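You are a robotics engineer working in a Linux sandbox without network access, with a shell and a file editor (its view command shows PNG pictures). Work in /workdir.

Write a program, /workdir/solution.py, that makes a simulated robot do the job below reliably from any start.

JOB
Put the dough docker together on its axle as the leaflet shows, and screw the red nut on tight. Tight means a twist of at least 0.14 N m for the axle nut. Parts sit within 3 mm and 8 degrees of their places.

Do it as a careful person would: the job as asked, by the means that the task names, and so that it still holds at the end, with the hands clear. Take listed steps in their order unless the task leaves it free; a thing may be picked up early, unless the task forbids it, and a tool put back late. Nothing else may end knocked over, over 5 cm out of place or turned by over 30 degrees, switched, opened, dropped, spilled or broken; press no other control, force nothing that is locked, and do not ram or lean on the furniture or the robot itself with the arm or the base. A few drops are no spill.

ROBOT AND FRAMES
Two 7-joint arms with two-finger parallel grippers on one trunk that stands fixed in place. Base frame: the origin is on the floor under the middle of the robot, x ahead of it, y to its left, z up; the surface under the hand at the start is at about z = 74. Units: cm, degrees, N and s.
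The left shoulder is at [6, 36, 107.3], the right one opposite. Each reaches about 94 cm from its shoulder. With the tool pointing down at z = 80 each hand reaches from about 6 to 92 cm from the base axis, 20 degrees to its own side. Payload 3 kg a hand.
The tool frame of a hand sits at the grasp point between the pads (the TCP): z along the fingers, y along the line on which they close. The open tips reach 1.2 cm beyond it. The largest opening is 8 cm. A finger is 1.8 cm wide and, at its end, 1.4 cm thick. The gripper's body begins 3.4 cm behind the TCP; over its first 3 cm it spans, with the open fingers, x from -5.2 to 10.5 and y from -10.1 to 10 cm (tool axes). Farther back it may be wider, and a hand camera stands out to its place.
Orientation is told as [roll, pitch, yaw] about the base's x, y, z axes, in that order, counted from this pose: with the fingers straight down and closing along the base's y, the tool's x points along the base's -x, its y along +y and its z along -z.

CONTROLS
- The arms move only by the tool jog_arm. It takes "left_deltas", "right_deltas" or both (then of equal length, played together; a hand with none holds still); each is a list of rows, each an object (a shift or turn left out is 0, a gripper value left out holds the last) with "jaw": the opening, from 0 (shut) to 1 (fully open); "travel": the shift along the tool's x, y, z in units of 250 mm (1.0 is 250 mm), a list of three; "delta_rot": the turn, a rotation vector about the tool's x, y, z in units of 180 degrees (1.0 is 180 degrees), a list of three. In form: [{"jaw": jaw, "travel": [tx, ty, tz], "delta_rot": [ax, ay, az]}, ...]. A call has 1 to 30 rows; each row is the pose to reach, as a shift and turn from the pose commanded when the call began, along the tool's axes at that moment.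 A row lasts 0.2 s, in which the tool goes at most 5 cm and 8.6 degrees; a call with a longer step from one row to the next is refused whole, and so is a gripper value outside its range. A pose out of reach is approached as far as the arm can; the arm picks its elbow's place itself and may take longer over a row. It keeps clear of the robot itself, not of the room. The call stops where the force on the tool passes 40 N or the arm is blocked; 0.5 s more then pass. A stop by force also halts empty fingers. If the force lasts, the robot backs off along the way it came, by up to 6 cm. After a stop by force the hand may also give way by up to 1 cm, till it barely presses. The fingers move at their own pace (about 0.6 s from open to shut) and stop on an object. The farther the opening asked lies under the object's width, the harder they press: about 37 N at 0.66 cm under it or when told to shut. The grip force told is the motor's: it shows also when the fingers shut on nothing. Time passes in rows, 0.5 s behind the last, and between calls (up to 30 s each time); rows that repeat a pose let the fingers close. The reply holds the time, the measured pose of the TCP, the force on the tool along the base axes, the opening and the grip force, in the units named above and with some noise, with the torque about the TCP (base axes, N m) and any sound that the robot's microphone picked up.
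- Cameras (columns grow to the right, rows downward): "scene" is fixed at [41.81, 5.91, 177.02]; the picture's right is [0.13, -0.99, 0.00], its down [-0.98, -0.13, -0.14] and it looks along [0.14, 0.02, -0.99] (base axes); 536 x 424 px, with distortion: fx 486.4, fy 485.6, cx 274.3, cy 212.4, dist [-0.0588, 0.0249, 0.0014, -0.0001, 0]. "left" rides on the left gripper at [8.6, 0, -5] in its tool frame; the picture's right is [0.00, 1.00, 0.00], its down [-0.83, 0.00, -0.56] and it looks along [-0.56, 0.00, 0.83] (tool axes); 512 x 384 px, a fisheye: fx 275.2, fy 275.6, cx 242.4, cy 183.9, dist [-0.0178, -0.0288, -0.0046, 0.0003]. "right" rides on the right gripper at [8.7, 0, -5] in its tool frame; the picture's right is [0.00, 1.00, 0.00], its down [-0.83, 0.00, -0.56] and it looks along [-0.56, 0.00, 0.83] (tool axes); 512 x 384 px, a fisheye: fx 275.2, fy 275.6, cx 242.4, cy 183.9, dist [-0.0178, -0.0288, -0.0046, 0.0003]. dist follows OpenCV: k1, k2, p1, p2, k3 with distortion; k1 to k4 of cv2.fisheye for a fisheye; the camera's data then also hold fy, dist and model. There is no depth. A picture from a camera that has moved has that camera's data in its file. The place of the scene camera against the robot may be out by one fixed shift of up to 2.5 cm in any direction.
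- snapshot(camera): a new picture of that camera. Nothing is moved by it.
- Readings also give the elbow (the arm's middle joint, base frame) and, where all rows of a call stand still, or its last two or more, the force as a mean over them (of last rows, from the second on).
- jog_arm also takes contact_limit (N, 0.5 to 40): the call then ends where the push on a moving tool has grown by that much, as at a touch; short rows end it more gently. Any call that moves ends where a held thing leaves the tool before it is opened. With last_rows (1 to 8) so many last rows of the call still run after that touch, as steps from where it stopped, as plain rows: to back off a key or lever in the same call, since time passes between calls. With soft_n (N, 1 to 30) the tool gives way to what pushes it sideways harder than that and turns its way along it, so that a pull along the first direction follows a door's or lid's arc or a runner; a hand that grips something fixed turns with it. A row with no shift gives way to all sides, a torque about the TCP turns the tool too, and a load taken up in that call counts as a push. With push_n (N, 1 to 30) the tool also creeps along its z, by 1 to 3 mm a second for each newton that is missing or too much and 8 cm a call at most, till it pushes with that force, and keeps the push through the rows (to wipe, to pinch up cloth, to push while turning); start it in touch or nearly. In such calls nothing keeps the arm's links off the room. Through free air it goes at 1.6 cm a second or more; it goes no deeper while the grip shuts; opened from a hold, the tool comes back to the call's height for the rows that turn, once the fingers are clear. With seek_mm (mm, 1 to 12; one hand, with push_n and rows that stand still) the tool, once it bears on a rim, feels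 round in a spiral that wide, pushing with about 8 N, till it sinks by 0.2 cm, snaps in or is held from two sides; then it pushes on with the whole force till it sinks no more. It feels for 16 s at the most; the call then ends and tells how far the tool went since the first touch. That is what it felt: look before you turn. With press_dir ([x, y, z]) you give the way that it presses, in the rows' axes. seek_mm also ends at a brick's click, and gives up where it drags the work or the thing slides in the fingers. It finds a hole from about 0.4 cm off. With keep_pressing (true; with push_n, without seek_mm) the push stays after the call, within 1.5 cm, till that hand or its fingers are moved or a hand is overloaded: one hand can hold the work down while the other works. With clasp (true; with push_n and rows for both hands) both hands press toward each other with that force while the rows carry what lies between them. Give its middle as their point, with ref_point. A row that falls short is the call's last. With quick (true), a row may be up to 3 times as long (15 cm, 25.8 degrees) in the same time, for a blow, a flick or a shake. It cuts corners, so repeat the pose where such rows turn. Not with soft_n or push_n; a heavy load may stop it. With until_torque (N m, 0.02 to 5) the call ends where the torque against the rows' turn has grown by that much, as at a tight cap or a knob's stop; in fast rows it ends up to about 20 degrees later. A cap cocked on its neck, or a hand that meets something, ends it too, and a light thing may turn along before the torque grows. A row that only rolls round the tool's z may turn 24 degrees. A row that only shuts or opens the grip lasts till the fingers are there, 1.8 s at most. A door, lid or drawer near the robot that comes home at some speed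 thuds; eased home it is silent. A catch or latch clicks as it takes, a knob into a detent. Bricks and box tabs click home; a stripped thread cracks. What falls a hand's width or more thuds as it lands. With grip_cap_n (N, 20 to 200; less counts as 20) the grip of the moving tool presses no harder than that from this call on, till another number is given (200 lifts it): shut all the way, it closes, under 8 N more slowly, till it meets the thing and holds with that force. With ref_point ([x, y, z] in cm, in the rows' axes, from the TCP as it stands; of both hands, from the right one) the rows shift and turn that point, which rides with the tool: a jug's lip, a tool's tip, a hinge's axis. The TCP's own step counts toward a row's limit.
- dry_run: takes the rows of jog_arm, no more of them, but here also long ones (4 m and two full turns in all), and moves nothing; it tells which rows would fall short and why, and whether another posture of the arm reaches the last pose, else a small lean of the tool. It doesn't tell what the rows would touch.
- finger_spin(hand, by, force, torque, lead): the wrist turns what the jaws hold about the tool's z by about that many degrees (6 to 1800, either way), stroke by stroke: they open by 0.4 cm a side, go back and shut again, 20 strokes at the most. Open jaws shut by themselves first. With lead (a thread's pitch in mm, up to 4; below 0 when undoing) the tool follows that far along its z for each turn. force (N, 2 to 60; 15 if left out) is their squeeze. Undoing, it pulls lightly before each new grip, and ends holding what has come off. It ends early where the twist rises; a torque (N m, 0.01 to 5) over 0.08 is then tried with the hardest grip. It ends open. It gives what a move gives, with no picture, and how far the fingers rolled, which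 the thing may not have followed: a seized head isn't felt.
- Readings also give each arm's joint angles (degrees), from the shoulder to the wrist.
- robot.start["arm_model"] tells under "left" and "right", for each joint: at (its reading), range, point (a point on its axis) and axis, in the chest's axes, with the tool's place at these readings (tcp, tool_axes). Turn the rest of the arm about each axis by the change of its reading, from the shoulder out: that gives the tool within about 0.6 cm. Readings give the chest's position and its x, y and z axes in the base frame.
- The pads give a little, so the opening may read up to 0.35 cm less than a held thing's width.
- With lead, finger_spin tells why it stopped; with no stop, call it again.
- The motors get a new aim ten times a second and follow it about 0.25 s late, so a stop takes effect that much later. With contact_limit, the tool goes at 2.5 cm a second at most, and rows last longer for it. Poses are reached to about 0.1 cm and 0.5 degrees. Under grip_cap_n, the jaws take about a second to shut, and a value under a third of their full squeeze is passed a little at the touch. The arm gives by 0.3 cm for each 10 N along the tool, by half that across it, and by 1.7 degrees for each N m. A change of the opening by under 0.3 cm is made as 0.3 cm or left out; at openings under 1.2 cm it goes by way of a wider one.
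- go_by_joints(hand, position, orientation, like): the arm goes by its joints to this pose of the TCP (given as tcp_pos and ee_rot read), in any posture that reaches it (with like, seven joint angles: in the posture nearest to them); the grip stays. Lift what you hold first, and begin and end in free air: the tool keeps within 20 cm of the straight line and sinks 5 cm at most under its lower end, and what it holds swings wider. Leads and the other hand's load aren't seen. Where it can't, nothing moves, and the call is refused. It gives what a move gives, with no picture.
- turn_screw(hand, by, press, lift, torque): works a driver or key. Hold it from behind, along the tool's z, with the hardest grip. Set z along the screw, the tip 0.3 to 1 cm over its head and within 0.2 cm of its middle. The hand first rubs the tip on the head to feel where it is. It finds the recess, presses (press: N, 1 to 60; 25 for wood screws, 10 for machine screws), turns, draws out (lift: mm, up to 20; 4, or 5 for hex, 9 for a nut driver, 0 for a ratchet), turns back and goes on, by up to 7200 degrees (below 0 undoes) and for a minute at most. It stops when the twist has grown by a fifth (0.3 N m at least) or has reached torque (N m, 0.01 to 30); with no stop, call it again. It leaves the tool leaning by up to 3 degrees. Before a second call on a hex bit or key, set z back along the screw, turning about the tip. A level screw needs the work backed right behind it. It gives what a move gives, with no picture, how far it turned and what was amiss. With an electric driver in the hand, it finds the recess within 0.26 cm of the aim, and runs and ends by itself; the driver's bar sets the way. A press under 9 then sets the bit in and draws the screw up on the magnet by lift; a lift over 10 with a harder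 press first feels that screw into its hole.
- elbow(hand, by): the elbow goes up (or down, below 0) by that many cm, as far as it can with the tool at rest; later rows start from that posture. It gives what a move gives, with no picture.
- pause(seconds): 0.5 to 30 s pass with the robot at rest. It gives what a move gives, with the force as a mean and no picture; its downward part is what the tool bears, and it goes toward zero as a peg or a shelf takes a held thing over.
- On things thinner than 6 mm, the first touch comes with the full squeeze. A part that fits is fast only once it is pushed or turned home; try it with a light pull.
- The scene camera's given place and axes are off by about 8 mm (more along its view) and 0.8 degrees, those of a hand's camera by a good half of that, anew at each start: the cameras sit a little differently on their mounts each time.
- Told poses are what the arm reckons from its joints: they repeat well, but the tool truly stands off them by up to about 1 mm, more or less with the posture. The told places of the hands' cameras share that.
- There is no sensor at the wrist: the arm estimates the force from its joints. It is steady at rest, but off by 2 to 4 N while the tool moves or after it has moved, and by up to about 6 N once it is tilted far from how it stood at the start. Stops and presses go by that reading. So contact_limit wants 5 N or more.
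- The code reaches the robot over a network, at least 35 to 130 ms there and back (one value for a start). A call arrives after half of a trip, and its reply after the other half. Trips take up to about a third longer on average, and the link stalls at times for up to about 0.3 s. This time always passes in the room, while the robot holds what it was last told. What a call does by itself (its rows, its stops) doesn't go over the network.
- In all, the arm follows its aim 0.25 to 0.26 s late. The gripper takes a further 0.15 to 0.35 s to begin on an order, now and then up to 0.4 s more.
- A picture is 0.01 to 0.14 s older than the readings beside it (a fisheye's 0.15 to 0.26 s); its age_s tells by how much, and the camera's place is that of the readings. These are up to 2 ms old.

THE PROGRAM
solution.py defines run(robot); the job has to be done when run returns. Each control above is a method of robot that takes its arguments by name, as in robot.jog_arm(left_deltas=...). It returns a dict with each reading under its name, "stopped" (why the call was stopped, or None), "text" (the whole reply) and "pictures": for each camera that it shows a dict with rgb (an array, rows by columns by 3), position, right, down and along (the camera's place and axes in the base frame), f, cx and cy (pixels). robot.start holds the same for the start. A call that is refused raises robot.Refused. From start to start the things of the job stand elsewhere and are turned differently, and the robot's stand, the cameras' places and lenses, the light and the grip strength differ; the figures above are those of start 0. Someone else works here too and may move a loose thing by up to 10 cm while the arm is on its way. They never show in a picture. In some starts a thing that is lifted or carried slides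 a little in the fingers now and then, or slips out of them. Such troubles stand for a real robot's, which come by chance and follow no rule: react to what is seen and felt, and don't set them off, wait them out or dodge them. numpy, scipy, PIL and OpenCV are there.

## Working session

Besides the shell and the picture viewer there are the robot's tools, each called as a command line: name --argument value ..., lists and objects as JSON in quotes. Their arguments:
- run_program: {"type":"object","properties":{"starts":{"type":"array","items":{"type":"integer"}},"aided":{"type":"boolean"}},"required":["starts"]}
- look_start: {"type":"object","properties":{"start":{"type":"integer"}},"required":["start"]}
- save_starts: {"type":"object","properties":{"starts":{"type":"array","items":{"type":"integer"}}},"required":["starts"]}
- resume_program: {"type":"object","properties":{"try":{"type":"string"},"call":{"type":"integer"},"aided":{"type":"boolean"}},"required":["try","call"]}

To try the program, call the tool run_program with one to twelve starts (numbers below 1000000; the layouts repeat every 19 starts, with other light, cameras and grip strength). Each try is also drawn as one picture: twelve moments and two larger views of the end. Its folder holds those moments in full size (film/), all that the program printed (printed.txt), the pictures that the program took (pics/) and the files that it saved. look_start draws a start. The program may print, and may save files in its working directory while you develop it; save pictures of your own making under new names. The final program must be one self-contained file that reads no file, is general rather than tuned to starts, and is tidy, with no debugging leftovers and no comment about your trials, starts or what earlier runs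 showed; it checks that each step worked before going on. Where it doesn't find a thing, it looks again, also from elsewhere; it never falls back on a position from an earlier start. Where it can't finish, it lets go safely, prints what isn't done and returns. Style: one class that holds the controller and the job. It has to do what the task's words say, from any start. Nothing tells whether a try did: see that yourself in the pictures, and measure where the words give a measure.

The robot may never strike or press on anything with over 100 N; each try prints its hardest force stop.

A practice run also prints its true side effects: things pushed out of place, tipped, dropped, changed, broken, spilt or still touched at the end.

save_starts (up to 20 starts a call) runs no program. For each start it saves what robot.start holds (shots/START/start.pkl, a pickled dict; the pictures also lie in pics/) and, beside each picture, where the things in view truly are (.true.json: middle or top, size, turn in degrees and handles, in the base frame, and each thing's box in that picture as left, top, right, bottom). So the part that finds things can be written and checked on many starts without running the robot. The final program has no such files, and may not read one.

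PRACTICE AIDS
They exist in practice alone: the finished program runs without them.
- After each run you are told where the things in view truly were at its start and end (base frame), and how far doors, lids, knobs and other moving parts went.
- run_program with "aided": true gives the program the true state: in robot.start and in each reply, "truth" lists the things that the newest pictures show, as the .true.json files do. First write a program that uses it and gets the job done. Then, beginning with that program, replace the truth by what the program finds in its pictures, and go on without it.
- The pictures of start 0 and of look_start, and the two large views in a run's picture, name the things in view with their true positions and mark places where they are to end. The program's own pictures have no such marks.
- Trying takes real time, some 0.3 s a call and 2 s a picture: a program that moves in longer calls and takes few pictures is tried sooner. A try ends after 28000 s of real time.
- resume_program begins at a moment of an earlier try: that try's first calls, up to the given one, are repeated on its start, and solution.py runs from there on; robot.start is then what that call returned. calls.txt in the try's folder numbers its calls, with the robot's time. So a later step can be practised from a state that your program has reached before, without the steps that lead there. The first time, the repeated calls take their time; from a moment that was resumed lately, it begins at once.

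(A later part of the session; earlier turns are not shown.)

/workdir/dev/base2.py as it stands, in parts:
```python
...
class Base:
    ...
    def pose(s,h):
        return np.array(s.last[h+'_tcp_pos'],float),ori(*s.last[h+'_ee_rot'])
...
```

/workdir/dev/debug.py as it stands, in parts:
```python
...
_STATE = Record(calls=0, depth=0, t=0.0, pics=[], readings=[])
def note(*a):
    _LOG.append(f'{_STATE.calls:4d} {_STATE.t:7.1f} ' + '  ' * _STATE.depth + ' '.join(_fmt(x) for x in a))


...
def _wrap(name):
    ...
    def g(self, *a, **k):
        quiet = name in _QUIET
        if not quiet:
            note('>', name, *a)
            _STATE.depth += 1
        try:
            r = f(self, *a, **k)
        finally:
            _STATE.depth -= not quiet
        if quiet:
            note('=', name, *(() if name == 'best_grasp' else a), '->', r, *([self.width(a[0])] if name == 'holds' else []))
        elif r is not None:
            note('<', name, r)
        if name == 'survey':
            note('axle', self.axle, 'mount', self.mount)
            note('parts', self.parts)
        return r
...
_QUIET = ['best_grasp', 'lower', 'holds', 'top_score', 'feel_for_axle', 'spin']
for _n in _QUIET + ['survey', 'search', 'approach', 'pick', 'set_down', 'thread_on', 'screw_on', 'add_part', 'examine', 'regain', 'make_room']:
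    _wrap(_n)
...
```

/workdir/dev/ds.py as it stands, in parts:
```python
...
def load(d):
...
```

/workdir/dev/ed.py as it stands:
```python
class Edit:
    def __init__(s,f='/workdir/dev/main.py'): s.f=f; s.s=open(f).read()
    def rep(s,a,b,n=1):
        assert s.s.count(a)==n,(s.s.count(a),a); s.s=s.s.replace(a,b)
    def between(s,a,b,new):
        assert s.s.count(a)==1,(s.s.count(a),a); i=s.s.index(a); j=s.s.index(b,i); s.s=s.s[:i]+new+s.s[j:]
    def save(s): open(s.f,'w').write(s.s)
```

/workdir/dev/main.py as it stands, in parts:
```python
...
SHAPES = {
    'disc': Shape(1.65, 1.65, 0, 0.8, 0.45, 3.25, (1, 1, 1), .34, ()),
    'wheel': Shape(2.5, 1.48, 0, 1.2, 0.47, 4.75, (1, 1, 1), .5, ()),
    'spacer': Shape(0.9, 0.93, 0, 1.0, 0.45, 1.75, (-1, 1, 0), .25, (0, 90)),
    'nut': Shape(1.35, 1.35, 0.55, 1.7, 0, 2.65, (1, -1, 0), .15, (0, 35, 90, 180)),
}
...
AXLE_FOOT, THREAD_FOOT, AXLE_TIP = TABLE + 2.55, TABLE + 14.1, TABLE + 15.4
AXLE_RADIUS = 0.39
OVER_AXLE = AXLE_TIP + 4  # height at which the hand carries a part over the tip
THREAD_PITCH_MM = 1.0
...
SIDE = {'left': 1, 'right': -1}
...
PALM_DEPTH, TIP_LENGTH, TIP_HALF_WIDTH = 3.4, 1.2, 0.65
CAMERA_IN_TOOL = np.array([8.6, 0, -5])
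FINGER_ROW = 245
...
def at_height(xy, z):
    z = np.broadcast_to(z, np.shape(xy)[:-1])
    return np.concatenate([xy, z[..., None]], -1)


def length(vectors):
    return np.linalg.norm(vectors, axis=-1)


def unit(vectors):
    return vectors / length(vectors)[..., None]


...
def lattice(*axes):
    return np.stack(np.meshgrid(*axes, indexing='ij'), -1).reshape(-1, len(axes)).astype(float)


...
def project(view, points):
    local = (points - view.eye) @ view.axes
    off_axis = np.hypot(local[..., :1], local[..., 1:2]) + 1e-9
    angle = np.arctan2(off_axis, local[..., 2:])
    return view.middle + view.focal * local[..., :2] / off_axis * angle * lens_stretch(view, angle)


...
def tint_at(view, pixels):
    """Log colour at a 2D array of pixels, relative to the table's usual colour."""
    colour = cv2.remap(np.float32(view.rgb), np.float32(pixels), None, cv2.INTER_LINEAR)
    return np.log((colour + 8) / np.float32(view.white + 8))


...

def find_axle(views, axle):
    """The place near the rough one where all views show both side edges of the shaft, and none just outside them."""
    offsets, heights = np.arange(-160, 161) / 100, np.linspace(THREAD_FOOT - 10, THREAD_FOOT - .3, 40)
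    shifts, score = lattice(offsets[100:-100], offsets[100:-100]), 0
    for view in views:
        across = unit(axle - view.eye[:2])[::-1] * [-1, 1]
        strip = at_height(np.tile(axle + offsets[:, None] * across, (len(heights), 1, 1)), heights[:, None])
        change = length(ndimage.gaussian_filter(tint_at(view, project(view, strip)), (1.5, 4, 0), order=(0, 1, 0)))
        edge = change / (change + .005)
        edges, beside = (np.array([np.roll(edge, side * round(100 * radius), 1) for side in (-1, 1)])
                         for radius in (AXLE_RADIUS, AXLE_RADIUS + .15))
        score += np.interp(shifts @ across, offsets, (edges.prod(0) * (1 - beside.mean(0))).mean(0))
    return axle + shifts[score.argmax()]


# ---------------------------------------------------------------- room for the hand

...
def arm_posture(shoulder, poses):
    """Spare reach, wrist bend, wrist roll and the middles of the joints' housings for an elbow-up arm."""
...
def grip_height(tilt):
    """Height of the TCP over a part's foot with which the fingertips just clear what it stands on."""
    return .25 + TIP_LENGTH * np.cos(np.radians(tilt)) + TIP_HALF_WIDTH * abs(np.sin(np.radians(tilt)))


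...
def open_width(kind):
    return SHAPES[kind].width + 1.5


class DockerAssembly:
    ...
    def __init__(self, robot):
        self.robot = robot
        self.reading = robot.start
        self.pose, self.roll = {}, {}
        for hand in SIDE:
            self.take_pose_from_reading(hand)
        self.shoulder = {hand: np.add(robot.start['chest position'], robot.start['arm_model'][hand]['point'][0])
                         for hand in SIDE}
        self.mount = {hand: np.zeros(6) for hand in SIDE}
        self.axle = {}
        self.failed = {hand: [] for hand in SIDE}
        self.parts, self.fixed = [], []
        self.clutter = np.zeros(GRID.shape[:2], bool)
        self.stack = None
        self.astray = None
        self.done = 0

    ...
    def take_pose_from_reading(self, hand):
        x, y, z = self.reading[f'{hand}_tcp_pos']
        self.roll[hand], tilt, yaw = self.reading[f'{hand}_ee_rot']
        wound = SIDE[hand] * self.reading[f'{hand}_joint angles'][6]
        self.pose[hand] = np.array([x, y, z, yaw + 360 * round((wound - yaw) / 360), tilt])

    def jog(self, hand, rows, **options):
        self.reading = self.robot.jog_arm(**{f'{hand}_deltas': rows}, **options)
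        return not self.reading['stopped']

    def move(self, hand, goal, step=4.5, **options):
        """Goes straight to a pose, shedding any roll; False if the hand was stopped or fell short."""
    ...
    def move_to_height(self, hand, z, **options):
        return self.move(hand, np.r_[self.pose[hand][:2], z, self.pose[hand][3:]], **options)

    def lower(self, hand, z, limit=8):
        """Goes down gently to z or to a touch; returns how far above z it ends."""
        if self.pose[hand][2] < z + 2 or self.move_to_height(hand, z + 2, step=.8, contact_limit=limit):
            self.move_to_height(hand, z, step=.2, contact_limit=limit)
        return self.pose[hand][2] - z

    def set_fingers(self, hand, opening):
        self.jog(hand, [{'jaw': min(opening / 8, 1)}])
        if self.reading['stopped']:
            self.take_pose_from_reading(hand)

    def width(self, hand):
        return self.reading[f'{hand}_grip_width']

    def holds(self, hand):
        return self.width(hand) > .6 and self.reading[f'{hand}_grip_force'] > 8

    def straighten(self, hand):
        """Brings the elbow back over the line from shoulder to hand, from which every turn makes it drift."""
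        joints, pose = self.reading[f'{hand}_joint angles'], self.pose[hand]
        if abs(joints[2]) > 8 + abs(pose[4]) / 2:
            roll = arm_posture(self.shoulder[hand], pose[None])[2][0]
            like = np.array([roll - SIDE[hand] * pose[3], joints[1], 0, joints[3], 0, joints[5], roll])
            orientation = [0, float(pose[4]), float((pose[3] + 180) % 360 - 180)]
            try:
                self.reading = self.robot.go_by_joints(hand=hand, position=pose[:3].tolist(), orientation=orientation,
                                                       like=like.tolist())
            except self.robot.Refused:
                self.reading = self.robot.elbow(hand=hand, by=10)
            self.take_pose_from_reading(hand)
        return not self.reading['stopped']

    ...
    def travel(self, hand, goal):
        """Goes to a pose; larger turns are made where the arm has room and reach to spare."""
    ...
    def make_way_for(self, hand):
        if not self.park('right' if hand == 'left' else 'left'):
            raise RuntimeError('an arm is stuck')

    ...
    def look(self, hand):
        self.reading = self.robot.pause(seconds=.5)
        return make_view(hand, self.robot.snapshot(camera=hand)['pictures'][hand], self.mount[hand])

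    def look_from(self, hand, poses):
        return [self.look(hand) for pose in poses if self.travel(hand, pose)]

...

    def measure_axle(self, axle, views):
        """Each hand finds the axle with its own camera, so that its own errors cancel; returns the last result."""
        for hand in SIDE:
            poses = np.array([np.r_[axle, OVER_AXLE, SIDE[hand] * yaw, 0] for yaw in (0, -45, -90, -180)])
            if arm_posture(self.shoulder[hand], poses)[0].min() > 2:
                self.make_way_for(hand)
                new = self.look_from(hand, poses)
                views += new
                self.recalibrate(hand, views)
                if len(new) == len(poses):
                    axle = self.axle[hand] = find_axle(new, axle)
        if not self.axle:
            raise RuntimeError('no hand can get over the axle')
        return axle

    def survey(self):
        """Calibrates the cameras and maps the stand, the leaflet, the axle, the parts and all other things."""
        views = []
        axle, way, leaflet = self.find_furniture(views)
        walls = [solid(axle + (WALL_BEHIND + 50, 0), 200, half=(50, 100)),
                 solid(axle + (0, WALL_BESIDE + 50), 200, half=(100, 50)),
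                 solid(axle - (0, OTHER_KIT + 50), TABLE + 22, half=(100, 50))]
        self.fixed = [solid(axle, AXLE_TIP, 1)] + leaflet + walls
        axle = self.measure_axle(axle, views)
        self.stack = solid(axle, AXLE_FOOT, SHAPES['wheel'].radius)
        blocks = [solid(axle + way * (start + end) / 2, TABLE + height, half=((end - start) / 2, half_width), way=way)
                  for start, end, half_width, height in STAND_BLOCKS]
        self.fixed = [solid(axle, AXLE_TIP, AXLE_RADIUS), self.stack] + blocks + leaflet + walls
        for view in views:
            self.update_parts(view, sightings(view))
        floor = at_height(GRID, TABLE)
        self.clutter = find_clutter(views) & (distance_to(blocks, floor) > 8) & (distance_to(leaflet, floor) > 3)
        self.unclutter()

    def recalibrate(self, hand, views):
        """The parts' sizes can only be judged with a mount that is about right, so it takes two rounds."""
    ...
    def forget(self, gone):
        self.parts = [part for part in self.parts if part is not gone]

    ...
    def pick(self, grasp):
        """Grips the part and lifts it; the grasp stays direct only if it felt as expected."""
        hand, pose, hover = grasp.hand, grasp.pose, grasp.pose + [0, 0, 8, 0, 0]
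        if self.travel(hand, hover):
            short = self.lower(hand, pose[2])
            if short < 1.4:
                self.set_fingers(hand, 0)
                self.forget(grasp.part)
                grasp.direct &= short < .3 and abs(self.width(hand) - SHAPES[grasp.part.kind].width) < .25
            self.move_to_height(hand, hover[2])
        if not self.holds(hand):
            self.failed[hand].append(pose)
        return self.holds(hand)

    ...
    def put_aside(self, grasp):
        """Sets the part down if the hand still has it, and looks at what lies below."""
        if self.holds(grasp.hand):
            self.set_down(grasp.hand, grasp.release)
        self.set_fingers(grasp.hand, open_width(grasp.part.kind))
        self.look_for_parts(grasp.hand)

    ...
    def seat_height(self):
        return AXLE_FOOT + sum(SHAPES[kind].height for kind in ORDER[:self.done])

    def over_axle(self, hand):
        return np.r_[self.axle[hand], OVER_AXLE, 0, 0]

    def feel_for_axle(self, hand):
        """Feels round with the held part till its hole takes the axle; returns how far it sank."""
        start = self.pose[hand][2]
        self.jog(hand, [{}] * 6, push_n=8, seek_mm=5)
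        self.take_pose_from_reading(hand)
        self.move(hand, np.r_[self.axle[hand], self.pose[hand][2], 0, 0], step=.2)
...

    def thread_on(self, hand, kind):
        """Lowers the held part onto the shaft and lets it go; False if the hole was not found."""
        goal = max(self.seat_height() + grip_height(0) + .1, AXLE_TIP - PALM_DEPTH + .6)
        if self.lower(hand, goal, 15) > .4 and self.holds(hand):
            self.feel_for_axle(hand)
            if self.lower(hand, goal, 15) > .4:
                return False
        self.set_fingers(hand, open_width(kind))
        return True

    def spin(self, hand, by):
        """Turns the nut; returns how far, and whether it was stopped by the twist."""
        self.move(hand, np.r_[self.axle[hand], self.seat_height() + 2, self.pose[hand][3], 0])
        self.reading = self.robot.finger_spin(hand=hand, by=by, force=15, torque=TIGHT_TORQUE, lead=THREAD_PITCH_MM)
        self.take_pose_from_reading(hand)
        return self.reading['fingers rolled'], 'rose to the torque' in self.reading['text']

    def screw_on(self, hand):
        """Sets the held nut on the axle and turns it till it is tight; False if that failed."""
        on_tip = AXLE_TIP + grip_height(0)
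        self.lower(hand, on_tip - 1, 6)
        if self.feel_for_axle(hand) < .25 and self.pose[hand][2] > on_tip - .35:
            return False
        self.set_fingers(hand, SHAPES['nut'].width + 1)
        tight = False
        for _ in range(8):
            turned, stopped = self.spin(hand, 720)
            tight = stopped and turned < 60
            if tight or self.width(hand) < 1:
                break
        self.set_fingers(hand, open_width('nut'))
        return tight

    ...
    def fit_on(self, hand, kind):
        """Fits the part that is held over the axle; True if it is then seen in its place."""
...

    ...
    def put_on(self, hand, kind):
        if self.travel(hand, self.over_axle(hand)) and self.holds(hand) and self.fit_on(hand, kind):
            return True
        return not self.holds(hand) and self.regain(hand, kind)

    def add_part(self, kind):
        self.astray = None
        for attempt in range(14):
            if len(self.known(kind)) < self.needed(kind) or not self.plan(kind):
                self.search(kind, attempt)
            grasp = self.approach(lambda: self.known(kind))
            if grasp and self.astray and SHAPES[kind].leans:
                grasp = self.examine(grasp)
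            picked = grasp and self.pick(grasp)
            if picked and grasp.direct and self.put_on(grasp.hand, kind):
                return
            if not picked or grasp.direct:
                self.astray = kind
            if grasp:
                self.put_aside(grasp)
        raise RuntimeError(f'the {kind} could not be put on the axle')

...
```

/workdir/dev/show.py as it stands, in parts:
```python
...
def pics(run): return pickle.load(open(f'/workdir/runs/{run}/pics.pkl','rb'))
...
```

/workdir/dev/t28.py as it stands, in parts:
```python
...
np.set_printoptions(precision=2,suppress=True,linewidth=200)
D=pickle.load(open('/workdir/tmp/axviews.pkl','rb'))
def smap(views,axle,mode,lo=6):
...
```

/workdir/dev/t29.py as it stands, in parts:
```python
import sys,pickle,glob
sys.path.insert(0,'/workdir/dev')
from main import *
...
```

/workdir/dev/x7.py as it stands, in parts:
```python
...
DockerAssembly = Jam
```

```bash
cd /workdir; export OMP_NUM_THREADS=1 OPENBLAS_NUM_THREADS=1; cat > dev/t34.py <<'E'
import sys,pickle
sys.path.insert(0,'/workdir/dev')
from main import *
np.set_printoptions(precision=2,suppress=True,linewidth=200)
D=pickle.load(open('/workdir/tmp/axviews.pkl','rb'))
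def smap(views, axle, lo, hi, RT=.3):
    offsets, heights = np.arange(-200, 201) / 100, np.linspace(lo, hi, 40)[:, None]
    radii = np.where(heights < THREAD_FOOT, AXLE_RADIUS, RT)
    shifts, score = lattice(offsets[100:-100:2], offsets[100:-100:2]), 0
    for view in views:
        across = unit(axle - view.eye[:2])[::-1] * [-1, 1]
        def edge(aside):
            strip = at_height(axle + (offsets + aside)[..., None] * across, heights)
            change = length(ndimage.gaussian_filter(tint_at(view, project(view, strip)), (1.5, 4, 0), order=(0, 1, 0)))
            return change / (change + .005)
        fit = edge(radii) * edge(-radii) * (1 - (edge(radii + .15) + edge(-radii - .15)) / 2)
        score += np.interp(shifts @ across, offsets, fit.mean(0))
    return shifts,score
for lo,hi,RT in [(78.1,87.8,.3),(78.1,89.2,.3),(84,89.2,.3),(86.4,89.2,.3),(87.6,89.2,.3),(88.2,89.2,.3),(88.2,89.2,.27)]:
    E=[];Mg=[]
    for name,h,A,rough,est,views in D:
        sh,s=smap(views,rough,lo,hi,RT); p=rough+sh; d=length(p-est)
        near=s[d<.35].max(); far=s[d>.5].max(); Mg.append((near-far)/(near-np.median(s))); E.append(p[d<.35][s[d<.35].argmax()]-A)
    E=np.array(E); print(lo,hi,RT,'margin',np.percentile(Mg,[0,2,10,50]),'err',np.percentile(length(E),[50,90,97,100]),[D[i][:2] for i in np.argsort(Mg)[:2]],flush=True)
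E
python dev/t34.py
```

```text
78.1 87.8 0.3 margin [-0.44  0.2   0.25  0.33] err [0.09 0.17 0.2  0.86] [('028_start98', 'left'), ('023_start115', 'left')]
78.1 89.2 0.3 margin [-0.52  0.18  0.24  0.33] err [0.1  0.17 0.19 0.86] [('028_start98', 'left'), ('026_start219', 'left')]
84 89.2 0.3 margin [-0.58  0.16  0.2   0.33] err [0.1  0.17 0.21 0.86] [('028_start98', 'left'), ('024_start108', 'left')]
86.4 89.2 0.3 margin [-0.74  0.19  0.24  0.33] err [0.11 0.17 0.25 0.66] [('028_start98', 'left'), ('019_start104', 'right')]
87.6 89.2 0.3 margin [-0.74  0.05  0.14  0.26] err [0.09 0.17 0.25 0.66] [('028_start98', 'left'), ('019_start106', 'left')]
88.2 89.2 0.3 margin [-0.67 -0.19 -0.01  0.2 ] err [0.1  0.2  0.29 0.66] [('028_start98', 'left'), ('028_start104', 'left')]
88.2 89.2 0.27 margin [-0.81 -0.31 -0.05  0.21] err [0.11 0.24 0.37 0.66] [('028_start98', 'left'), ('028_start104', 'left')]
```

```bash
cd /workdir; export OMP_NUM_THREADS=1 OPENBLAS_NUM_THREADS=1; python - <<'E'
import sys; sys.path.insert(0,'dev')
from ed import Edit
e=Edit()
src=open('dev/main.py').read()
a=src.index('def find_axle('); b=src.index('# ---------------------------------------------------------------- room for the hand')
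e.rep(src[a:b],'''def find_axle(views, axle, stack_top):
    """The place near the rough one where all views show both side edges of the shaft, and none just outside them."""
    heights = np.linspace(max(stack_top + .3, AXLE_TIP - 11), AXLE_TIP - .2, 40)[:, None]
    offsets, radii = np.arange(-200, 201) / 100, np.where(heights < THREAD_FOOT, AXLE_RADIUS, THREAD_RADIUS)
    shifts, score = lattice(offsets[100:-100], offsets[100:-100]), 0
    for view in views:
        across = unit(axle - view.eye[:2])[::-1] * [-1, 1]

        def edge(aside):
            strip = at_height(axle + (offsets + aside)[..., None] * across, heights)
            change = length(ndimage.gaussian_filter(tint_at(view, project(view, strip)), (1.5, 4, 0), order=(0, 1, 0)))
            return change / (change + .005)

        fit = edge(radii) * edge(-radii) * (1 - (edge(radii + .15) + edge(-radii - .15)) / 2)
        score += np.interp(shifts @ across, offsets, fit.mean(0))
    return axle + shifts[score.argmax()]


''')
e.rep("AXLE_RADIUS = 0.39\n","AXLE_RADIUS, THREAD_RADIUS = 0.39, 0.3\n")
a=src.index('    def measure_axle('); b=src.index('    def survey(')
e.rep(src[a:b],'''    def look_at_axle(self, hand, axle):
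        """Pictures of the axle from four sides; none if the hand can't take them all."""
        poses = np.array([np.r_[axle, OVER_AXLE, SIDE[hand] * yaw, 0] for yaw in (0, -45, -90, -180)])
        if arm_posture(self.shoulder[hand], poses)[0].min() < 2:
            return []
        self.make_way_for(hand)
        views = self.look_from(hand, poses)
        return views if len(views) == len(poses) else []

    def measure_axle(self, axle, views):
        """Each hand finds the axle with its own camera, so that its own errors cancel; returns the last result."""
        for hand in SIDE:
            close = self.look_at_axle(hand, axle)
            if close:
                views += close
                self.recalibrate(hand, views)
                axle = self.axle[hand] = find_axle(close, axle, AXLE_FOOT)
        if not self.axle:
            raise RuntimeError('no hand can get over the axle')
        return axle

    def check_axle(self):
        """Finds the bare end of the axle anew, since the frame is loose in its stand."""
        for hand in sorted(self.axle, key=lambda hand: self.pose[hand][2]):
            close = self.look_at_axle(hand, self.axle[hand])
            if close:
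                self.axle[hand] = find_axle(close, self.axle[hand], self.seat_height())

''')
a=src.index('    def thread_on('); b=src.index('    def spin(')
e.rep(src[a:b],'''    def thread_on(self, hand, kind):
        """Lowers the held part onto the shaft and lets it go; False if the hole was not found.

        A part that binds on the shaft is let go too: lifting it would pull the frame out of its stand.
        """
        goal = max(self.seat_height() + grip_height(0) + .1, AXLE_TIP - PALM_DEPTH + .6)
        if self.lower(hand, goal, 15) > .4 and self.holds(hand):
            self.feel_for_axle(hand)
            self.lower(hand, goal, 15)
        if self.pose[hand][2] > ON_TIP - .7:
            return False
        self.set_fingers(hand, open_width(kind))
        return True

''')
e.rep('''        on_tip = AXLE_TIP + grip_height(0)
        self.lower(hand, on_tip - 1, 6)
        if self.feel_for_axle(hand) < .25 and self.pose[hand][2] > on_tip - .35:''','''        self.lower(hand, ON_TIP - 1, 6)
        if self.feel_for_axle(hand) < .25 and self.pose[hand][2] > ON_TIP - .35:''')
e.rep("CAMERA_IN_TOOL =","ON_TIP = AXLE_TIP + TIP_LENGTH + .25  # height of the hand when a held part rests on the axle's tip\nCAMERA_IN_TOOL =")
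e.rep('''    def straighten(self, hand):''','''    def holds_well(self, hand, kind):
        return self.holds(hand) and abs(self.width(hand) - SHAPES[kind].width) < .25

    def straighten(self, hand):''')
e.rep("grasp.direct &= short < .3 and abs(self.width(hand) - SHAPES[grasp.part.kind].width) < .25","grasp.direct &= short < .3 and self.holds_well(hand, grasp.part.kind)")
e.rep("if self.travel(hand, self.over_axle(hand)) and self.holds(hand) and self.fit_on(hand, kind):","if self.travel(hand, self.over_axle(hand)) and self.holds_well(hand, kind) and self.fit_on(hand, kind):")
e.rep('''        self.astray = None
        for attempt in range(14):''','''        self.astray, misses = None, 0
        for attempt in range(14):''')
e.rep('''            if grasp:
                self.put_aside(grasp)
        raise''','''            missed = picked and grasp.direct and self.holds(grasp.hand)
            if grasp:
                self.put_aside(grasp)
            misses += bool(missed)
            if misses > 5:
                break
            if missed and misses % 2 == 0:
                self.check_axle()
        raise''')
e.save()
E
sed -i "s/'regain', 'make_room'\]/'regain', 'make_room', 'check_axle']/; s/        if name == 'survey':/        if name == 'check_axle':\n            note('NEWAXLE', self.axle)\n        if name == 'survey':/" dev/debug.py; cat dev/sum.py; grep -n "axle {" runs/032_start302/log.txt; grep "parts \[" runs/032_start302/log.txt | cut -c1-700
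```

```text
"""compact summary of a batch: python dev/sum.py NNN [-v start]"""
import sys,glob,re,pickle,numpy as np
ORDER=['end disc']+['pin wheel','wheel spacer']*4+['pin wheel','end disc','axle nut']
for d in sorted(glob.glob(f'/workdir/runs/{sys.argv[1]}_start*'),key=lambda d:int(d.split('start')[1])):
    try: L=open(d+'/log.txt').read().split('\n')
    except Exception: print(d,'no log'); continue
    R=pickle.load(open(d+'/readings.pkl','rb')); ev=[]; part=-1; tops=[]; spins=[]
    for l in L:
        w=l.split()
        if len(w)<3: continue
        n=w[0]
        if '> add_part' in l: part+=1
        tag=f'{part}@{n}'
        if '> search' in l: ev.append(f'{tag} search')
        elif '< examine' in l: ev.append(f'{tag} exam '+re.search(r'lean=([\d.]+)',l)[1])
        elif '< regain' in l: ev.append(f'{tag} regain {w[-1]}')
        elif '> set_down' in l: ev.append('sd')
        elif '< pick False' in l: ev.append(f'{tag} miss')
        elif 'left the tool' in l: ev.append(f'{tag} SLIP z={l.split("pos [")[1].split("]")[0].split()[2]}')
        elif '= feel_for_axle' in l: ev.append(f'{tag} seek {w[-1]}')
        elif '_on False' in l: ev.append(f'{tag} NOFIT')
        elif '= top_score' in l: tops.append(float(w[-1]))
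        elif '= spin' in l: spins.append(w[-2].strip('[').split('.')[0]+'!'*('True' in l))
        elif ' ! ' in l and "{'heard': 'thud'}" not in l and 'changed by as much' not in l and 'it sank' not in l and 'first touch' not in l and 'twist at' not in l: ev.append(tag+' '+re.sub(r'\s+',' ',l.split(' ! ')[1]).replace('jog_arm ','')[:150])
        elif '= lower' in l and float(l.split('->')[0].split()[5])<80 and float(w[-1])>.15: ev.append(f'{tag} touch {w[-1]}')
        elif 'Traceback' in l: ev.append('TRACEBACK')
    ax=re.search(r"axle \{'\w+': array\(\[ *([-\d.]+) *, *([-\d.]+)",'\n'.join(L))
    el=max(r['left_elbow'][1] for *_,r in R if 'left_elbow' in r)
    F=max(max(np.linalg.norm(r[f'{h}_force']) for h in('left','right')) for *_,r in R if 'left_force' in r)
    out=[e for i,e in enumerate(ev) if i<40]
    print(d.split('start')[1],f'calls {len(R)} t {max(r.get("time",0) for *_,r in R):.0f} cpu {L[-2].split()[-1]} wall-elbow {float(ax[2])+50-el if ax else 0:.1f} F {F:.0f} top {min(tops,default=0):.2f} spin {" ".join(spins)} |','; '.join(out),f'(+{len(ev)-40})' if len(ev)>40 else '',open(d+'/printed.txt').read().strip()[:200])
2: 128   160.7 axle {'left': array([63.34,  6.  ]), 'right': array([63.15,  6.13])} mount {'left': array([ 0.25, -0.02, -0.53, -0.01, -0.  ,  0.  ]), 'right': array([ 0.76, -0.17, -0.81, -0.01, -0.  , -0.01])}
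 128   160.7 parts [<wheel [74.78 31.75 74.  ]> <spacer [43.79  4.11 74.  ]> <nut [75.77  3.55 74.  ]> <wheel [34.76 11.01 74.  ]> <spacer [54.6   2.03 74.  ]> <spacer [67.63 -2.63 74.  ]> <spacer [ 68.47 -16.92  74.  ]> <disc [65.09 18.01 74.  ]> <disc [ 74.33 -12.44  74.  ]> <wheel [53.63 24.14 74.  ]> <wheel [60.62 36.67 74.  ]> <wheel [62.4  26.19 74.  ]>]
```

```bash
cd /workdir; cat > dev/replay.py <<'E'


# ======== replay harness: recorded replies up to call N, then the live robot ========
class _Replay:
    def __init__(self, robot, run, upto):
        self._r, self.Refused, self.n, self.upto = robot, robot.Refused, 0, upto
        self.R = _pickle.load(open(f'/workdir/runs/{run}/readings.pkl', 'rb'))
        self.P = {p[0]: p for p in _pickle.load(open(f'/workdir/runs/{run}/pics.pkl', 'rb'))}
        self.start = {**robot.start, **self.R[0][4]}

    def __getattr__(self, name):
        def call(**kw):
            self.n += 1
            if self.n > self.upto:
                return getattr(self._r, name)(**kw)
            n, was, hand, _, r = self.R[self.n - 1]
            assert was == name, (n, was, name)
            return {**r, 'pictures': {hand: self.P[n][2]} if n in self.P else {}}
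        return call


_run = run


def run(robot):
    _run(_Replay(robot, RUN, UPTO))
E
cat > rp.sh <<'E'
#!/bin/sh
# usage: rp.sh RUN UPTO [extra.py]
cd /workdir; cat dev/main.py dev/debug.py $3 dev/replay.py > solution.py; echo "RUN, UPTO = '$1', $2" >> solution.py
E
chmod +x rp.sh; ./rp.sh 032_start302 403
```

```text
(no output)
```

resume_program --try "runs/032_start302" --call 403

```text
start 302: the program ran to its end; ended at 903 s after 144 calls; force stops 0; side effects: none; picture: runs/034_start302/film.png
truly, at the start (base frame, cm): end disc middle [65.3, 17.8, 74.4], turned -137.0 degrees; pin wheel middle [62.6, 26.0, 74.6], turned 105.0 degrees; wheel spacer middle [54.7, 1.9, 74.5], turned 11.0 degrees; pin wheel middle [35.1, 10.9, 74.6], turned -175.0 degrees; pin wheel middle [53.9, 23.9, 74.6], turned 171.0 degrees; wheel spacer middle [44.0, 4.0, 74.5], turned -158.0 degrees; pin wheel middle [60.9, 36.4, 74.6], turned -38.0 degrees; wheel spacer middle [68.5, -17.1, 74.5], turned 34.0 degrees; pin wheel middle [75.0, 31.5, 74.6], turned 154.0 degrees; end disc middle [74.4, -12.6, 74.4], turned -73.0 degrees; axle nut middle [76.0, 3.4, 74.9], turned 40.0 degrees; docker frame middle [63.3, -1.4, 82.8], turned -90.0 degrees; stone spring middle [55.3, -31.5, 74.8], turned -90.0 degrees
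truly, at the end (base frame, cm): end disc middle [63.3, 6.0, 87.7], turned -84.0 degrees; pin wheel middle [63.3, 6.0, 84.5], turned 136.0 degrees; wheel spacer middle [63.3, 6.0, 85.6], turned 10.0 degrees; pin wheel middle [63.3, 6.0, 82.3], turned 106.0 degrees; pin wheel middle [63.3, 6.0, 78.0], turned -178.0 degrees; pin wheel middle [63.3, 6.0, 86.7], turned -14.0 degrees; pin wheel middle [63.3, 6.0, 80.2], turned 166.0 degrees; end disc middle [63.3, 6.0, 77.0], turned -95.0 degrees; axle nut middle [63.3, 6.0, 89.1], turned 82.0 degrees; stone casing middle [63.8, -38.5, 76.6], turned -90.0 degrees; stone spring middle [55.3, -31.5, 74.8], turned -90.0 degrees; bed stone middle [55.3, -38.5, 74.8], turned -90.0 degrees; crank washer middle [62.3, -31.5, 74.2], turned -90.0 degrees; cork pad middle [55.3, -46.5, 74.4], turned -90.0 degrees; runner stone middle [63.3, -47.2, 75.0], turned -90.0 degrees; crank nut middle [70.3, -31.0, 74.9], turned -90.0 degrees
```

```bash
cd /workdir; python dev/sum.py 034 2>&1 | cut -c1-400; cat > dev/x8.py <<'E'


_new_thread_on = DockerAssembly.thread_on
def _old(self, hand, kind):
    if not 395 < _STATE.calls < 405:
        return _new_thread_on(self, hand, kind)
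    self.look(hand); self.lower(hand, 86.6, 15); self.feel_for_axle(hand); self.lower(hand, 86.6, 15)
    return False
DockerAssembly.thread_on = _old
E
./rp.sh 032_start302 441 dev/x8.py
```

```text
302 calls 547 t 903 cpu 44.30 wall-elbow 19.2 F 5 top 0.92 spin 720 720 720 2! | sd; 7@405 seek 3.44; 11@518 seek 0.28  
```

resume_program --try "runs/032_start302" --call 441

```text
start 302: the program ran to its end; ended at 953 s after 144 calls; force stops 0; side effects: none; picture: runs/035_start302/film.png
truly, at the start (base frame, cm): end disc middle [65.3, 17.8, 74.4], turned -137.0 degrees; pin wheel middle [62.6, 26.0, 74.6], turned 105.0 degrees; wheel spacer middle [54.7, 1.9, 74.5], turned 11.0 degrees; pin wheel middle [35.1, 10.9, 74.6], turned -175.0 degrees; pin wheel middle [53.9, 23.9, 74.6], turned 171.0 degrees; wheel spacer middle [44.0, 4.0, 74.5], turned -158.0 degrees; pin wheel middle [60.9, 36.4, 74.6], turned -38.0 degrees; wheel spacer middle [68.5, -17.1, 74.5], turned 34.0 degrees; pin wheel middle [75.0, 31.5, 74.6], turned 154.0 degrees; end disc middle [74.4, -12.6, 74.4], turned -73.0 degrees; axle nut middle [76.0, 3.4, 74.9], turned 40.0 degrees; docker frame middle [63.3, -1.4, 82.8], turned -90.0 degrees; stone spring middle [55.3, -31.5, 74.8], turned -90.0 degrees
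truly, at the end (base frame, cm): end disc middle [63.3, 6.0, 87.7], turned -84.0 degrees; pin wheel middle [63.3, 6.0, 84.5], turned 137.0 degrees; wheel spacer middle [63.3, 6.0, 85.6], turned 11.0 degrees; pin wheel middle [63.3, 6.0, 82.3], turned 105.0 degrees; pin wheel middle [63.3, 6.0, 78.0], turned -178.0 degrees; pin wheel middle [63.3, 6.0, 86.7], turned -13.0 degrees; pin wheel middle [63.3, 6.0, 80.2], turned 166.0 degrees; end disc middle [63.3, 6.0, 77.0], turned -95.0 degrees; axle nut middle [63.3, 6.0, 89.1], turned 82.0 degrees; stone casing middle [63.8, -38.5, 76.6], turned -90.0 degrees; stone spring middle [55.3, -31.5, 74.8], turned -90.0 degrees; bed stone middle [55.3, -38.5, 74.8], turned -90.0 degrees; crank washer middle [62.3, -31.5, 74.2], turned -90.0 degrees; cork pad middle [55.3, -46.5, 74.4], turned -90.0 degrees; runner stone middle [63.3, -47.2, 75.0], turned -90.0 degrees; crank nut middle [70.3, -31.0, 74.9], turned -90.0 degrees
```

```bash
cd /workdir; python dev/sum.py 035 2>&1 | cut -c1-400; awk '$1>=398 && $1<=470' runs/035_start302/log.txt | grep -v "holds\|best_grasp" | cut -c1-200; awk '$1>=398 && $1<=425' runs/034_start302/log.txt | grep -v "holds\|best_grasp" | cut -c1-200
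```

```text
302 calls 585 t 953 cpu 58.92 wall-elbow 19.2 F 19 top 0.92 spin 720 720 720 2! | sd; 7@405 seek 0.32; sd; 7@418 touch 0.54; 11@556 seek -0.02  
 403   533.3   ! jog_arm left row 7 (left hand): the force on the tool changed by as much as was asked pos [63.43 6.20 89.43] w 3.73 {}
 403   533.3   = lower left 86.60 15 -> 2.83
 404   550.3   ! jog_arm left  pos [63.25 6.31 89.09] w 3.71 {'the left tool went since the first touch': [-0.2, 0.12, -0.33]}
 405   551.3   = feel_for_axle left -> 0.32
 407   553.7   ! jog_arm left row 5 (left hand): the force on the tool changed by as much as was asked pos [63.37 6.24 89.12] w 3.72 {}
 407   553.7   = lower left 86.60 15 -> 2.52
 408   554.6   > set_down left 0
 418   568.4     ! jog_arm left row 10 (left hand): the force on the tool changed by as much as was asked pos [51.12 12.11 75.99] w 3.71 {}
 418   568.4     = lower left 75.45 -> 0.54
 424   573.8   > approach 
 428   577.0   < approach <wheel [50.96 11.88 74.  ] left [ 50.96  11.88  75.45 -30.59   0.  ] rel=0 sure=True lean=0,0 direct=True cost=0.0>
 428   577.0   > pick <wheel [50.96 11.88 74.  ] left [ 50.96  11.88  75.45 -30.59   0.  ] rel=0 sure=True lean=0,0 direct=True cost=0.0>
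 431   583.8     = lower left 75.45 -> 0.00
 433   586.5   < pick True
 439   592.9   > thread_on left wheel
 443   621.4     = lower left 86.60 15 -> 0.00
 444   622.6   < thread_on True
 448   625.4   = top_score left wheel -> 0.94
 448   625.4 > add_part spacer
 448   625.4   > approach 
 454   631.3   < approach <spacer [54.67  1.94 74.  ] left [54.67  1.94 75.45  0.    0.  ] rel=0 sure=True lean=0,0 direct=True cost=2.7>
 454   631.3   > pick <spacer [54.67  1.94 74.  ] left [54.67  1.94 75.45  0.    0.  ] rel=0 sure=True lean=0,0 direct=True cost=2.7>
 457   638.1     = lower left 75.45 -> 0.00
 459   640.3   < pick True
 462   643.5   > thread_on left spacer
 466   649.6     = lower left 86.70 15 -> 0.00
 467   650.8   < thread_on True
 470   652.9   = top_score left spacer -> 1.00
 470   652.9 > add_part wheel
 470   652.9   > approach 
 400   529.5   > thread_on left wheel
 403   533.3     ! jog_arm left row 7 (left hand): the force on the tool changed by as much as was asked pos [63.43 6.20 89.43] w 3.73 {}
 403   533.3     = lower left 86.60 15 -> 2.83
 404   571.0     ! jog_arm left row 6 (left hand): it sank and bears again, or is held from two sides pos [62.99 5.92 85.99] w 4.72 {'the left tool went since the first touch': [-0.4, -0.02, 0.02]}
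 405   572.0     = feel_for_axle left -> 3.44
 406   573.4     = lower left 86.60 15 -> 0.00
 407   574.6   < thread_on True
 410   576.6   = top_score left wheel -> 0.95
 410   576.6 > add_part spacer
 410   576.6   > approach 
 416   582.1   < approach <spacer [54.68  1.94 74.  ] left [54.68  1.94 75.45  0.    0.  ] rel=0 sure=True lean=0,0 direct=True cost=2.8>
 416   582.1   > pick <spacer [54.68  1.94 74.  ] left [54.68  1.94 75.45  0.    0.  ] rel=0 sure=True lean=0,0 direct=True cost=2.8>
 419   588.8     = lower left 75.45 -> 0.00
 421   591.0   < pick True
 424   594.3   > thread_on left spacer
```

```bash
cd /workdir; cat > solution.py <<'E'
def run(robot):
    s = robot.start
    print(s['time'], s['left_tcp_pos'], s['left_grip_width'], s['left_force'], s['stopped'])
    for t in (.5, 2, 10, 20):
        s = robot.pause(seconds=t)
        print(s['time'], s['left_tcp_pos'], s['left_grip_width'], s['left_force'], s['stopped'])
E
head -5 runs/034_start302/calls.txt; sed -n 400,406p runs/034_start302/calls.txt
```

```text
1 1.3 s jog_arm
2 2.6 s jog_arm
3 3.8 s jog_arm
4 5.0 s jog_arm
5 6.1 s pause
400 529.5 s jog_arm
401 530.6 s pause
402 530.7 s snapshot
403 533.2 s jog_arm
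404 571.0 s jog_arm
405 572.0 s jog_arm
406 573.4 s jog_arm
```

resume_program --try "runs/032_start302" --call 403

```text
start 302: the program ran to its end; ended at 568 s after 4 calls; force stops 0; side effects: dd wheel0 is still touched; picture: runs/036_start302/film.png
truly, at the start (base frame, cm): end disc middle [65.3, 17.8, 74.4], turned -137.0 degrees; pin wheel middle [62.6, 26.0, 74.6], turned 105.0 degrees; wheel spacer middle [54.7, 1.9, 74.5], turned 11.0 degrees; pin wheel middle [35.1, 10.9, 74.6], turned -175.0 degrees; pin wheel middle [53.9, 23.9, 74.6], turned 171.0 degrees; wheel spacer middle [44.0, 4.0, 74.5], turned -158.0 degrees; pin wheel middle [60.9, 36.4, 74.6], turned -38.0 degrees; wheel spacer middle [68.5, -17.1, 74.5], turned 34.0 degrees; pin wheel middle [75.0, 31.5, 74.6], turned 154.0 degrees; end disc middle [74.4, -12.6, 74.4], turned -73.0 degrees; axle nut middle [76.0, 3.4, 74.9], turned 40.0 degrees; docker frame middle [63.3, -1.4, 82.8], turned -90.0 degrees; stone spring middle [55.3, -31.5, 74.8], turned -90.0 degrees
truly, at the end (base frame, cm): end disc middle [65.3, 17.8, 74.4], turned -137.0 degrees; pin wheel middle [63.5, 6.0, 87.8], turned 135.0 degrees; wheel spacer middle [54.7, 1.9, 74.5], turned 11.0 degrees; pin wheel middle [63.4, 6.0, 82.4], turned 105.0 degrees; wheel spacer middle [63.4, 6.0, 83.5], turned -77.0 degrees; pin wheel middle [63.3, 6.0, 78.0], turned -179.0 degrees; pin wheel middle [60.9, 36.4, 74.6], turned -38.0 degrees; pin wheel middle [63.4, 6.0, 80.2], turned 166.0 degrees; end disc middle [63.3, 6.0, 77.0], turned -96.0 degrees; axle nut middle [76.0, 3.4, 74.9], turned 40.0 degrees; docker frame middle [63.3, -1.3, 82.8], turned -90.0 degrees; dough docker leaflet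 middle [92.7, -1.6, 87.3], turned -91.0 degrees; stone casing middle [63.8, -38.5, 76.6], turned -90.0 degrees; stone spring middle [55.3, -31.5, 74.8], turned -90.0 degrees; bed stone middle [55.3, -38.5, 74.8], turned -90.0 degrees; crank washer middle [62.3, -31.5, 74.2], turned -90.0 degrees
533.2 [63.38, 5.94, 88.69] 4.72 [-0.2, 0.9, 1.3] None
534.3 [63.38, 5.95, 88.64] 4.72 [0.0, 0.9, 1.0] None
536.8 [63.38, 5.95, 88.64] 4.72 [-0.1, 0.8, 0.8] None
547.4 [63.38, 5.94, 88.64] 4.72 [-0.2, 0.6, 1.3] None
568.0 [63.38, 5.94, 88.64] 4.72 [0.0, 0.7, 1.0] None
```

```bash
cd /workdir; ./rp.sh 032_start302 403
```

```text
(no output)
```

resume_program --try "runs/032_start302" --call 403 --aided true

```text
start 302: the program ran to its end; ended at 992 s after 206 calls; force stops 0; side effects: none; picture: runs/037_start302/film.png
truly, at the start (base frame, cm): end disc middle [65.3, 17.8, 74.4], turned -137.0 degrees; pin wheel middle [62.6, 26.0, 74.6], turned 105.0 degrees; wheel spacer middle [54.7, 1.9, 74.5], turned 11.0 degrees; pin wheel middle [35.1, 10.9, 74.6], turned -175.0 degrees; pin wheel middle [53.9, 23.9, 74.6], turned 171.0 degrees; wheel spacer middle [44.0, 4.0, 74.5], turned -158.0 degrees; pin wheel middle [60.9, 36.4, 74.6], turned -38.0 degrees; wheel spacer middle [68.5, -17.1, 74.5], turned 34.0 degrees; pin wheel middle [75.0, 31.5, 74.6], turned 154.0 degrees; end disc middle [74.4, -12.6, 74.4], turned -73.0 degrees; axle nut middle [76.0, 3.4, 74.9], turned 40.0 degrees; docker frame middle [63.3, -1.4, 82.8], turned -90.0 degrees; stone spring middle [55.3, -31.5, 74.8], turned -90.0 degrees
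truly, at the end (base frame, cm): end disc middle [63.3, 6.1, 87.7], turned -44.0 degrees; pin wheel middle [63.2, 6.0, 84.5], turned 136.0 degrees; wheel spacer middle [63.2, 6.0, 85.6], turned 11.0 degrees; pin wheel middle [63.3, 6.0, 82.3], turned 105.0 degrees; pin wheel middle [63.2, 6.0, 78.0], turned -178.0 degrees; pin wheel middle [63.2, 6.0, 86.7], turned -13.0 degrees; pin wheel middle [63.2, 6.0, 80.2], turned 166.0 degrees; end disc middle [63.2, 6.0, 77.0], turned -95.0 degrees; axle nut middle [63.3, 6.0, 89.1], turned 81.0 degrees; stone casing middle [63.8, -38.5, 76.6], turned -90.0 degrees; stone spring middle [55.3, -31.5, 74.8], turned -90.0 degrees; bed stone middle [55.3, -38.5, 74.8], turned -90.0 degrees; crank washer middle [62.3, -31.5, 74.2], turned -90.0 degrees; cork pad middle [55.3, -46.5, 74.4], turned -90.0 degrees; runner stone middle [63.3, -47.2, 75.0], turned -90.0 degrees; crank nut middle [70.3, -31.0, 74.9], turned -90.0 degrees
```

```bash
cd /workdir; python dev/sum.py 037 2>&1 | cut -c1-400; awk '$1>=400 && $1<=440' runs/037_start302/log.txt | grep -v "holds\|best_grasp" | cut -c1-200; ./rp.sh 032_start302 441 dev/x8.py
```

```text
302 calls 609 t 992 cpu 59.82 wall-elbow 19.2 F 12 top 0.23 spin 720 720 720 3! | sd; 7@405 seek 3.44; 10@479 SLIP z=92.48; 10@497 regain False; sd; 10@548 seek 0.73; 11@580 seek 0.00  
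 400   529.5   > thread_on left wheel
 403   533.3     ! jog_arm left row 7 (left hand): the force on the tool changed by as much as was asked pos [63.43 6.20 89.43] w 3.73 {}
 403   533.3     = lower left 86.60 15 -> 2.83
 404   571.0     ! jog_arm left row 6 (left hand): it sank and bears again, or is held from two sides pos [62.99 5.92 85.99] w 4.72 {'the left tool went since the first touch': [-0.4, -0.02, 0.02]}
 405   572.0     = feel_for_axle left -> 3.44
 406   573.4     = lower left 86.60 15 -> 0.00
 407   574.6   < thread_on True
 410   576.6   = top_score left wheel -> 0.95
 410   576.6 > add_part spacer
 410   576.6   > approach 
 416   582.2   < approach <spacer [54.66  1.94 74.  ] left [54.66  1.94 75.45  0.    0.  ] rel=0 sure=True lean=0,0 direct=True cost=2.7>
 416   582.2   > pick <spacer [54.66  1.94 74.  ] left [54.66  1.94 75.45  0.    0.  ] rel=0 sure=True lean=0,0 direct=True cost=2.7>
 419   589.0     = lower left 75.45 -> 0.00
 421   591.1   < pick True
 424   594.3   > thread_on left spacer
 426   595.3     HELD wheel spacer centre-tcp [ 0.06  0.1  -1.  ] tilt 0 w 1.76
 428   600.5     = lower left 86.70 15 -> 0.00
 429   601.6   < thread_on True
 432   603.7   = top_score left spacer -> 1.00
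 432   603.7 > add_part wheel
 432   603.7   > approach 
```

resume_program --try "runs/032_start302" --call 441 --aided true

```text
start 302: the program ran to its end; ended at 1008 s after 194 calls; force stops 0; side effects: none; picture: runs/038_start302/film.png
truly, at the start (base frame, cm): end disc middle [65.3, 17.8, 74.4], turned -137.0 degrees; pin wheel middle [62.6, 26.0, 74.6], turned 105.0 degrees; wheel spacer middle [54.7, 1.9, 74.5], turned 11.0 degrees; pin wheel middle [35.1, 10.9, 74.6], turned -175.0 degrees; pin wheel middle [53.9, 23.9, 74.6], turned 171.0 degrees; wheel spacer middle [44.0, 4.0, 74.5], turned -158.0 degrees; pin wheel middle [60.9, 36.4, 74.6], turned -38.0 degrees; wheel spacer middle [68.5, -17.1, 74.5], turned 34.0 degrees; pin wheel middle [75.0, 31.5, 74.6], turned 154.0 degrees; end disc middle [74.4, -12.6, 74.4], turned -73.0 degrees; axle nut middle [76.0, 3.4, 74.9], turned 40.0 degrees; docker frame middle [63.3, -1.4, 82.8], turned -90.0 degrees; stone spring middle [55.3, -31.5, 74.8], turned -90.0 degrees
truly, at the end (base frame, cm): end disc middle [63.3, 6.0, 87.7], turned -85.0 degrees; pin wheel middle [63.3, 6.0, 84.5], turned 136.0 degrees; wheel spacer middle [63.3, 6.0, 85.6], turned -7.0 degrees; pin wheel middle [63.3, 6.0, 82.3], turned 105.0 degrees; pin wheel middle [63.3, 6.1, 78.0], turned -178.0 degrees; pin wheel middle [63.3, 6.0, 86.7], turned -74.0 degrees; pin wheel middle [63.3, 6.0, 80.2], turned 166.0 degrees; end disc middle [63.3, 6.1, 77.0], turned -95.0 degrees; axle nut middle [63.3, 6.0, 89.1], turned 81.0 degrees; stone casing middle [63.8, -38.5, 76.6], turned -90.0 degrees; stone spring middle [55.3, -31.5, 74.8], turned -90.0 degrees; bed stone middle [55.3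, -38.5, 74.8], turned -90.0 degrees; crank washer middle [62.3, -31.5, 74.2], turned -90.0 degrees; cork pad middle [55.3, -46.5, 74.4], turned -90.0 degrees; runner stone middle [63.3, -47.2, 75.0], turned -90.0 degrees; crank nut middle [70.3, -31.0, 74.9], turned -90.0 degrees
```

```bash
cd /workdir; python dev/sum.py 038 2>&1 | cut -c1-400; awk '$1>=439 && $1<=450' runs/038_start302/log.txt | grep -v "holds\|best_grasp" | cut -c1-200;  awk '$1>=470 && $1<=552' runs/037_start302/log.txt | grep -v "holds\|best_grasp" | cut -c1-200
```

```text
302 calls 635 t 1008 cpu 48.86 wall-elbow 19.1 F 19 top 0.12 spin 720 720 720 2! | sd; 7@405 seek 0.32; sd; 7@418 touch 0.54; 9@486 SLIP z=84.89; 9@505 regain False; 9@508 search; 10@575 seek 0.77; 11@606 seek 0.01  
 439   592.9   > thread_on left wheel
 443   621.6     = lower left 86.60 15 -> -0.22
 444   622.8   < thread_on True
 448   625.6   = top_score left wheel -> 0.92
 448   625.6 > add_part spacer
 448   625.6   > approach 
 473   650.4   < approach <disc [65.26 17.91 74.  ] left [ 65.26  17.91  75.45 -50.     0.  ] rel=0 sure=True lean=0,0 direct=True cost=0.1>
 473   650.4   > pick <disc [65.26 17.91 74.  ] left [ 65.26  17.91  75.45 -50.     0.  ] rel=0 sure=True lean=0,0 direct=True cost=0.1>
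 475   656.3     = lower left 75.45 -> 0.00
 477   659.0   < pick True
 479   661.1   ! jog_arm left row 2 (left hand): the held thing left the tool pos [64.33 11.96 92.48] w 0.00 {'heard': 'thud'}
 479   661.1   > regain left disc
 488   672.5     = lower left 89.65 -> 0.00
 492   675.9     = top_score left disc -> 0.32
 497   680.9     = top_score left disc -> 0.23
 497   680.9   < regain False
 500   682.8   > approach 
 511   696.9   < approach <disc [64.4 13.4 74. ] left [  64.41   13.48   75.6  -100.    -20.  ] rel=-20 sure=False lean=0,0 direct=False cost=-1.6>
 511   696.9   > pick <disc [64.4 13.4 74. ] left [  64.41   13.48   75.6  -100.    -20.  ] rel=-20 sure=False lean=0,0 direct=False cost=-1.6>
 514   704.6     = lower left 75.60 -> 0.00
 516   707.3   < pick True
 516   707.3   > set_down left -20
 519   714.0     = lower left 75.60 -> 0.00
 525   719.5   > approach 
 529   722.8   < approach <disc [65.12 17.52 74.  ] left [ 65.12  17.52  75.45 -90.     0.  ] rel=0 sure=True lean=0,0 direct=True cost=0.2>
 529   722.8   > pick <disc [65.12 17.52 74.  ] left [ 65.12  17.52  75.45 -90.     0.  ] rel=0 sure=True lean=0,0 direct=True cost=0.2>
 532   729.5     = lower left 75.45 -> 0.00
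 534   731.8   < pick True
 542   741.5   > thread_on left disc
 544   742.6     HELD end disc centre-tcp [ 0.16  0.1  -1.  ] tilt 0 w 3.26
 546   746.8     = lower left 88.90 15 -> 0.64
 547   749.0     ! jog_arm left row 6 (left hand): it sank and bears again, or is held from two sides pos [63.36 5.98 88.81] w 3.26 {'the left tool went since the first touch': [-0.06, 0.0, -0.74]}
 548   749.7     = feel_for_axle left -> 0.73
 549   750.6     = lower left 88.90 15 -> 0.00
 550   751.8   < thread_on True
```

```bash
cd /workdir; cat > dev/x9.py <<'E'


# ======== staged jam and shifted frame ========
class Staged(DockerAssembly):
    crooked = False

    def things(self, hand):
        self.look(hand)
        return [(t['name'], t['centre'], t.get('tilt')) for t in _STATE.readings[-1][4].get('truth', []) if 'frame' in t['name'] or t['centre'][2] > 77.5 and 'leaf' not in t['name']]

    def pick(self, grasp):
        self.crooked = False
        if self.done in (1, 3) and grasp.direct and not getattr(self, f'did{self.done}', 0):
            setattr(self, f'did{self.done}', 1)
            h, pose = grasp.hand, grasp.pose
            self.travel(h, pose + [0, 0, 8, 0, 0])
            self.lower(h, pose[2] + .35)
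            self.jog(h, [{'delta_rot': [(6 if self.done == 1 else -8) / 180, 0, 0]}] * 2); self.take_pose_from_reading(h)
            self.set_fingers(h, 0); self.forget(grasp.part)
            self.move_to_height(h, pose[2] + 8)
            note('CROOKED', self.width(h), self.things(h))
            self.crooked = True
            return self.holds(h)
        return super().pick(grasp)

    def holds_well(self, hand, kind):
        return self.holds(hand) if self.crooked else super().holds_well(hand, kind)

    def add_part(self, kind):
        if self.done == 5 + 2 * (int(self.stack.middle[0]) % 3):
            h = min(self.axle, key=lambda h: self.pose[h][2])
            self.make_way_for(h); self.set_fingers(h, 2); self.travel(h, self.over_axle(h))
            self.lower(h, 88.2); self.set_fingers(h, 0)
            self.move_to_height(h, 89.2)
            self.move(h, self.pose[h] + [0, .8, 0, 0, 0], step=.3)
            self.lower(h, 88.4, 5); self.set_fingers(h, 2); self.move_to_height(h, OVER_AXLE)
            note('SHIFTED', self.things(h))
        super().add_part(kind)
DockerAssembly = Staged
E
cat dev/main.py dev/debug.py dev/x9.py > solution.py
```

```text
(no output)
```

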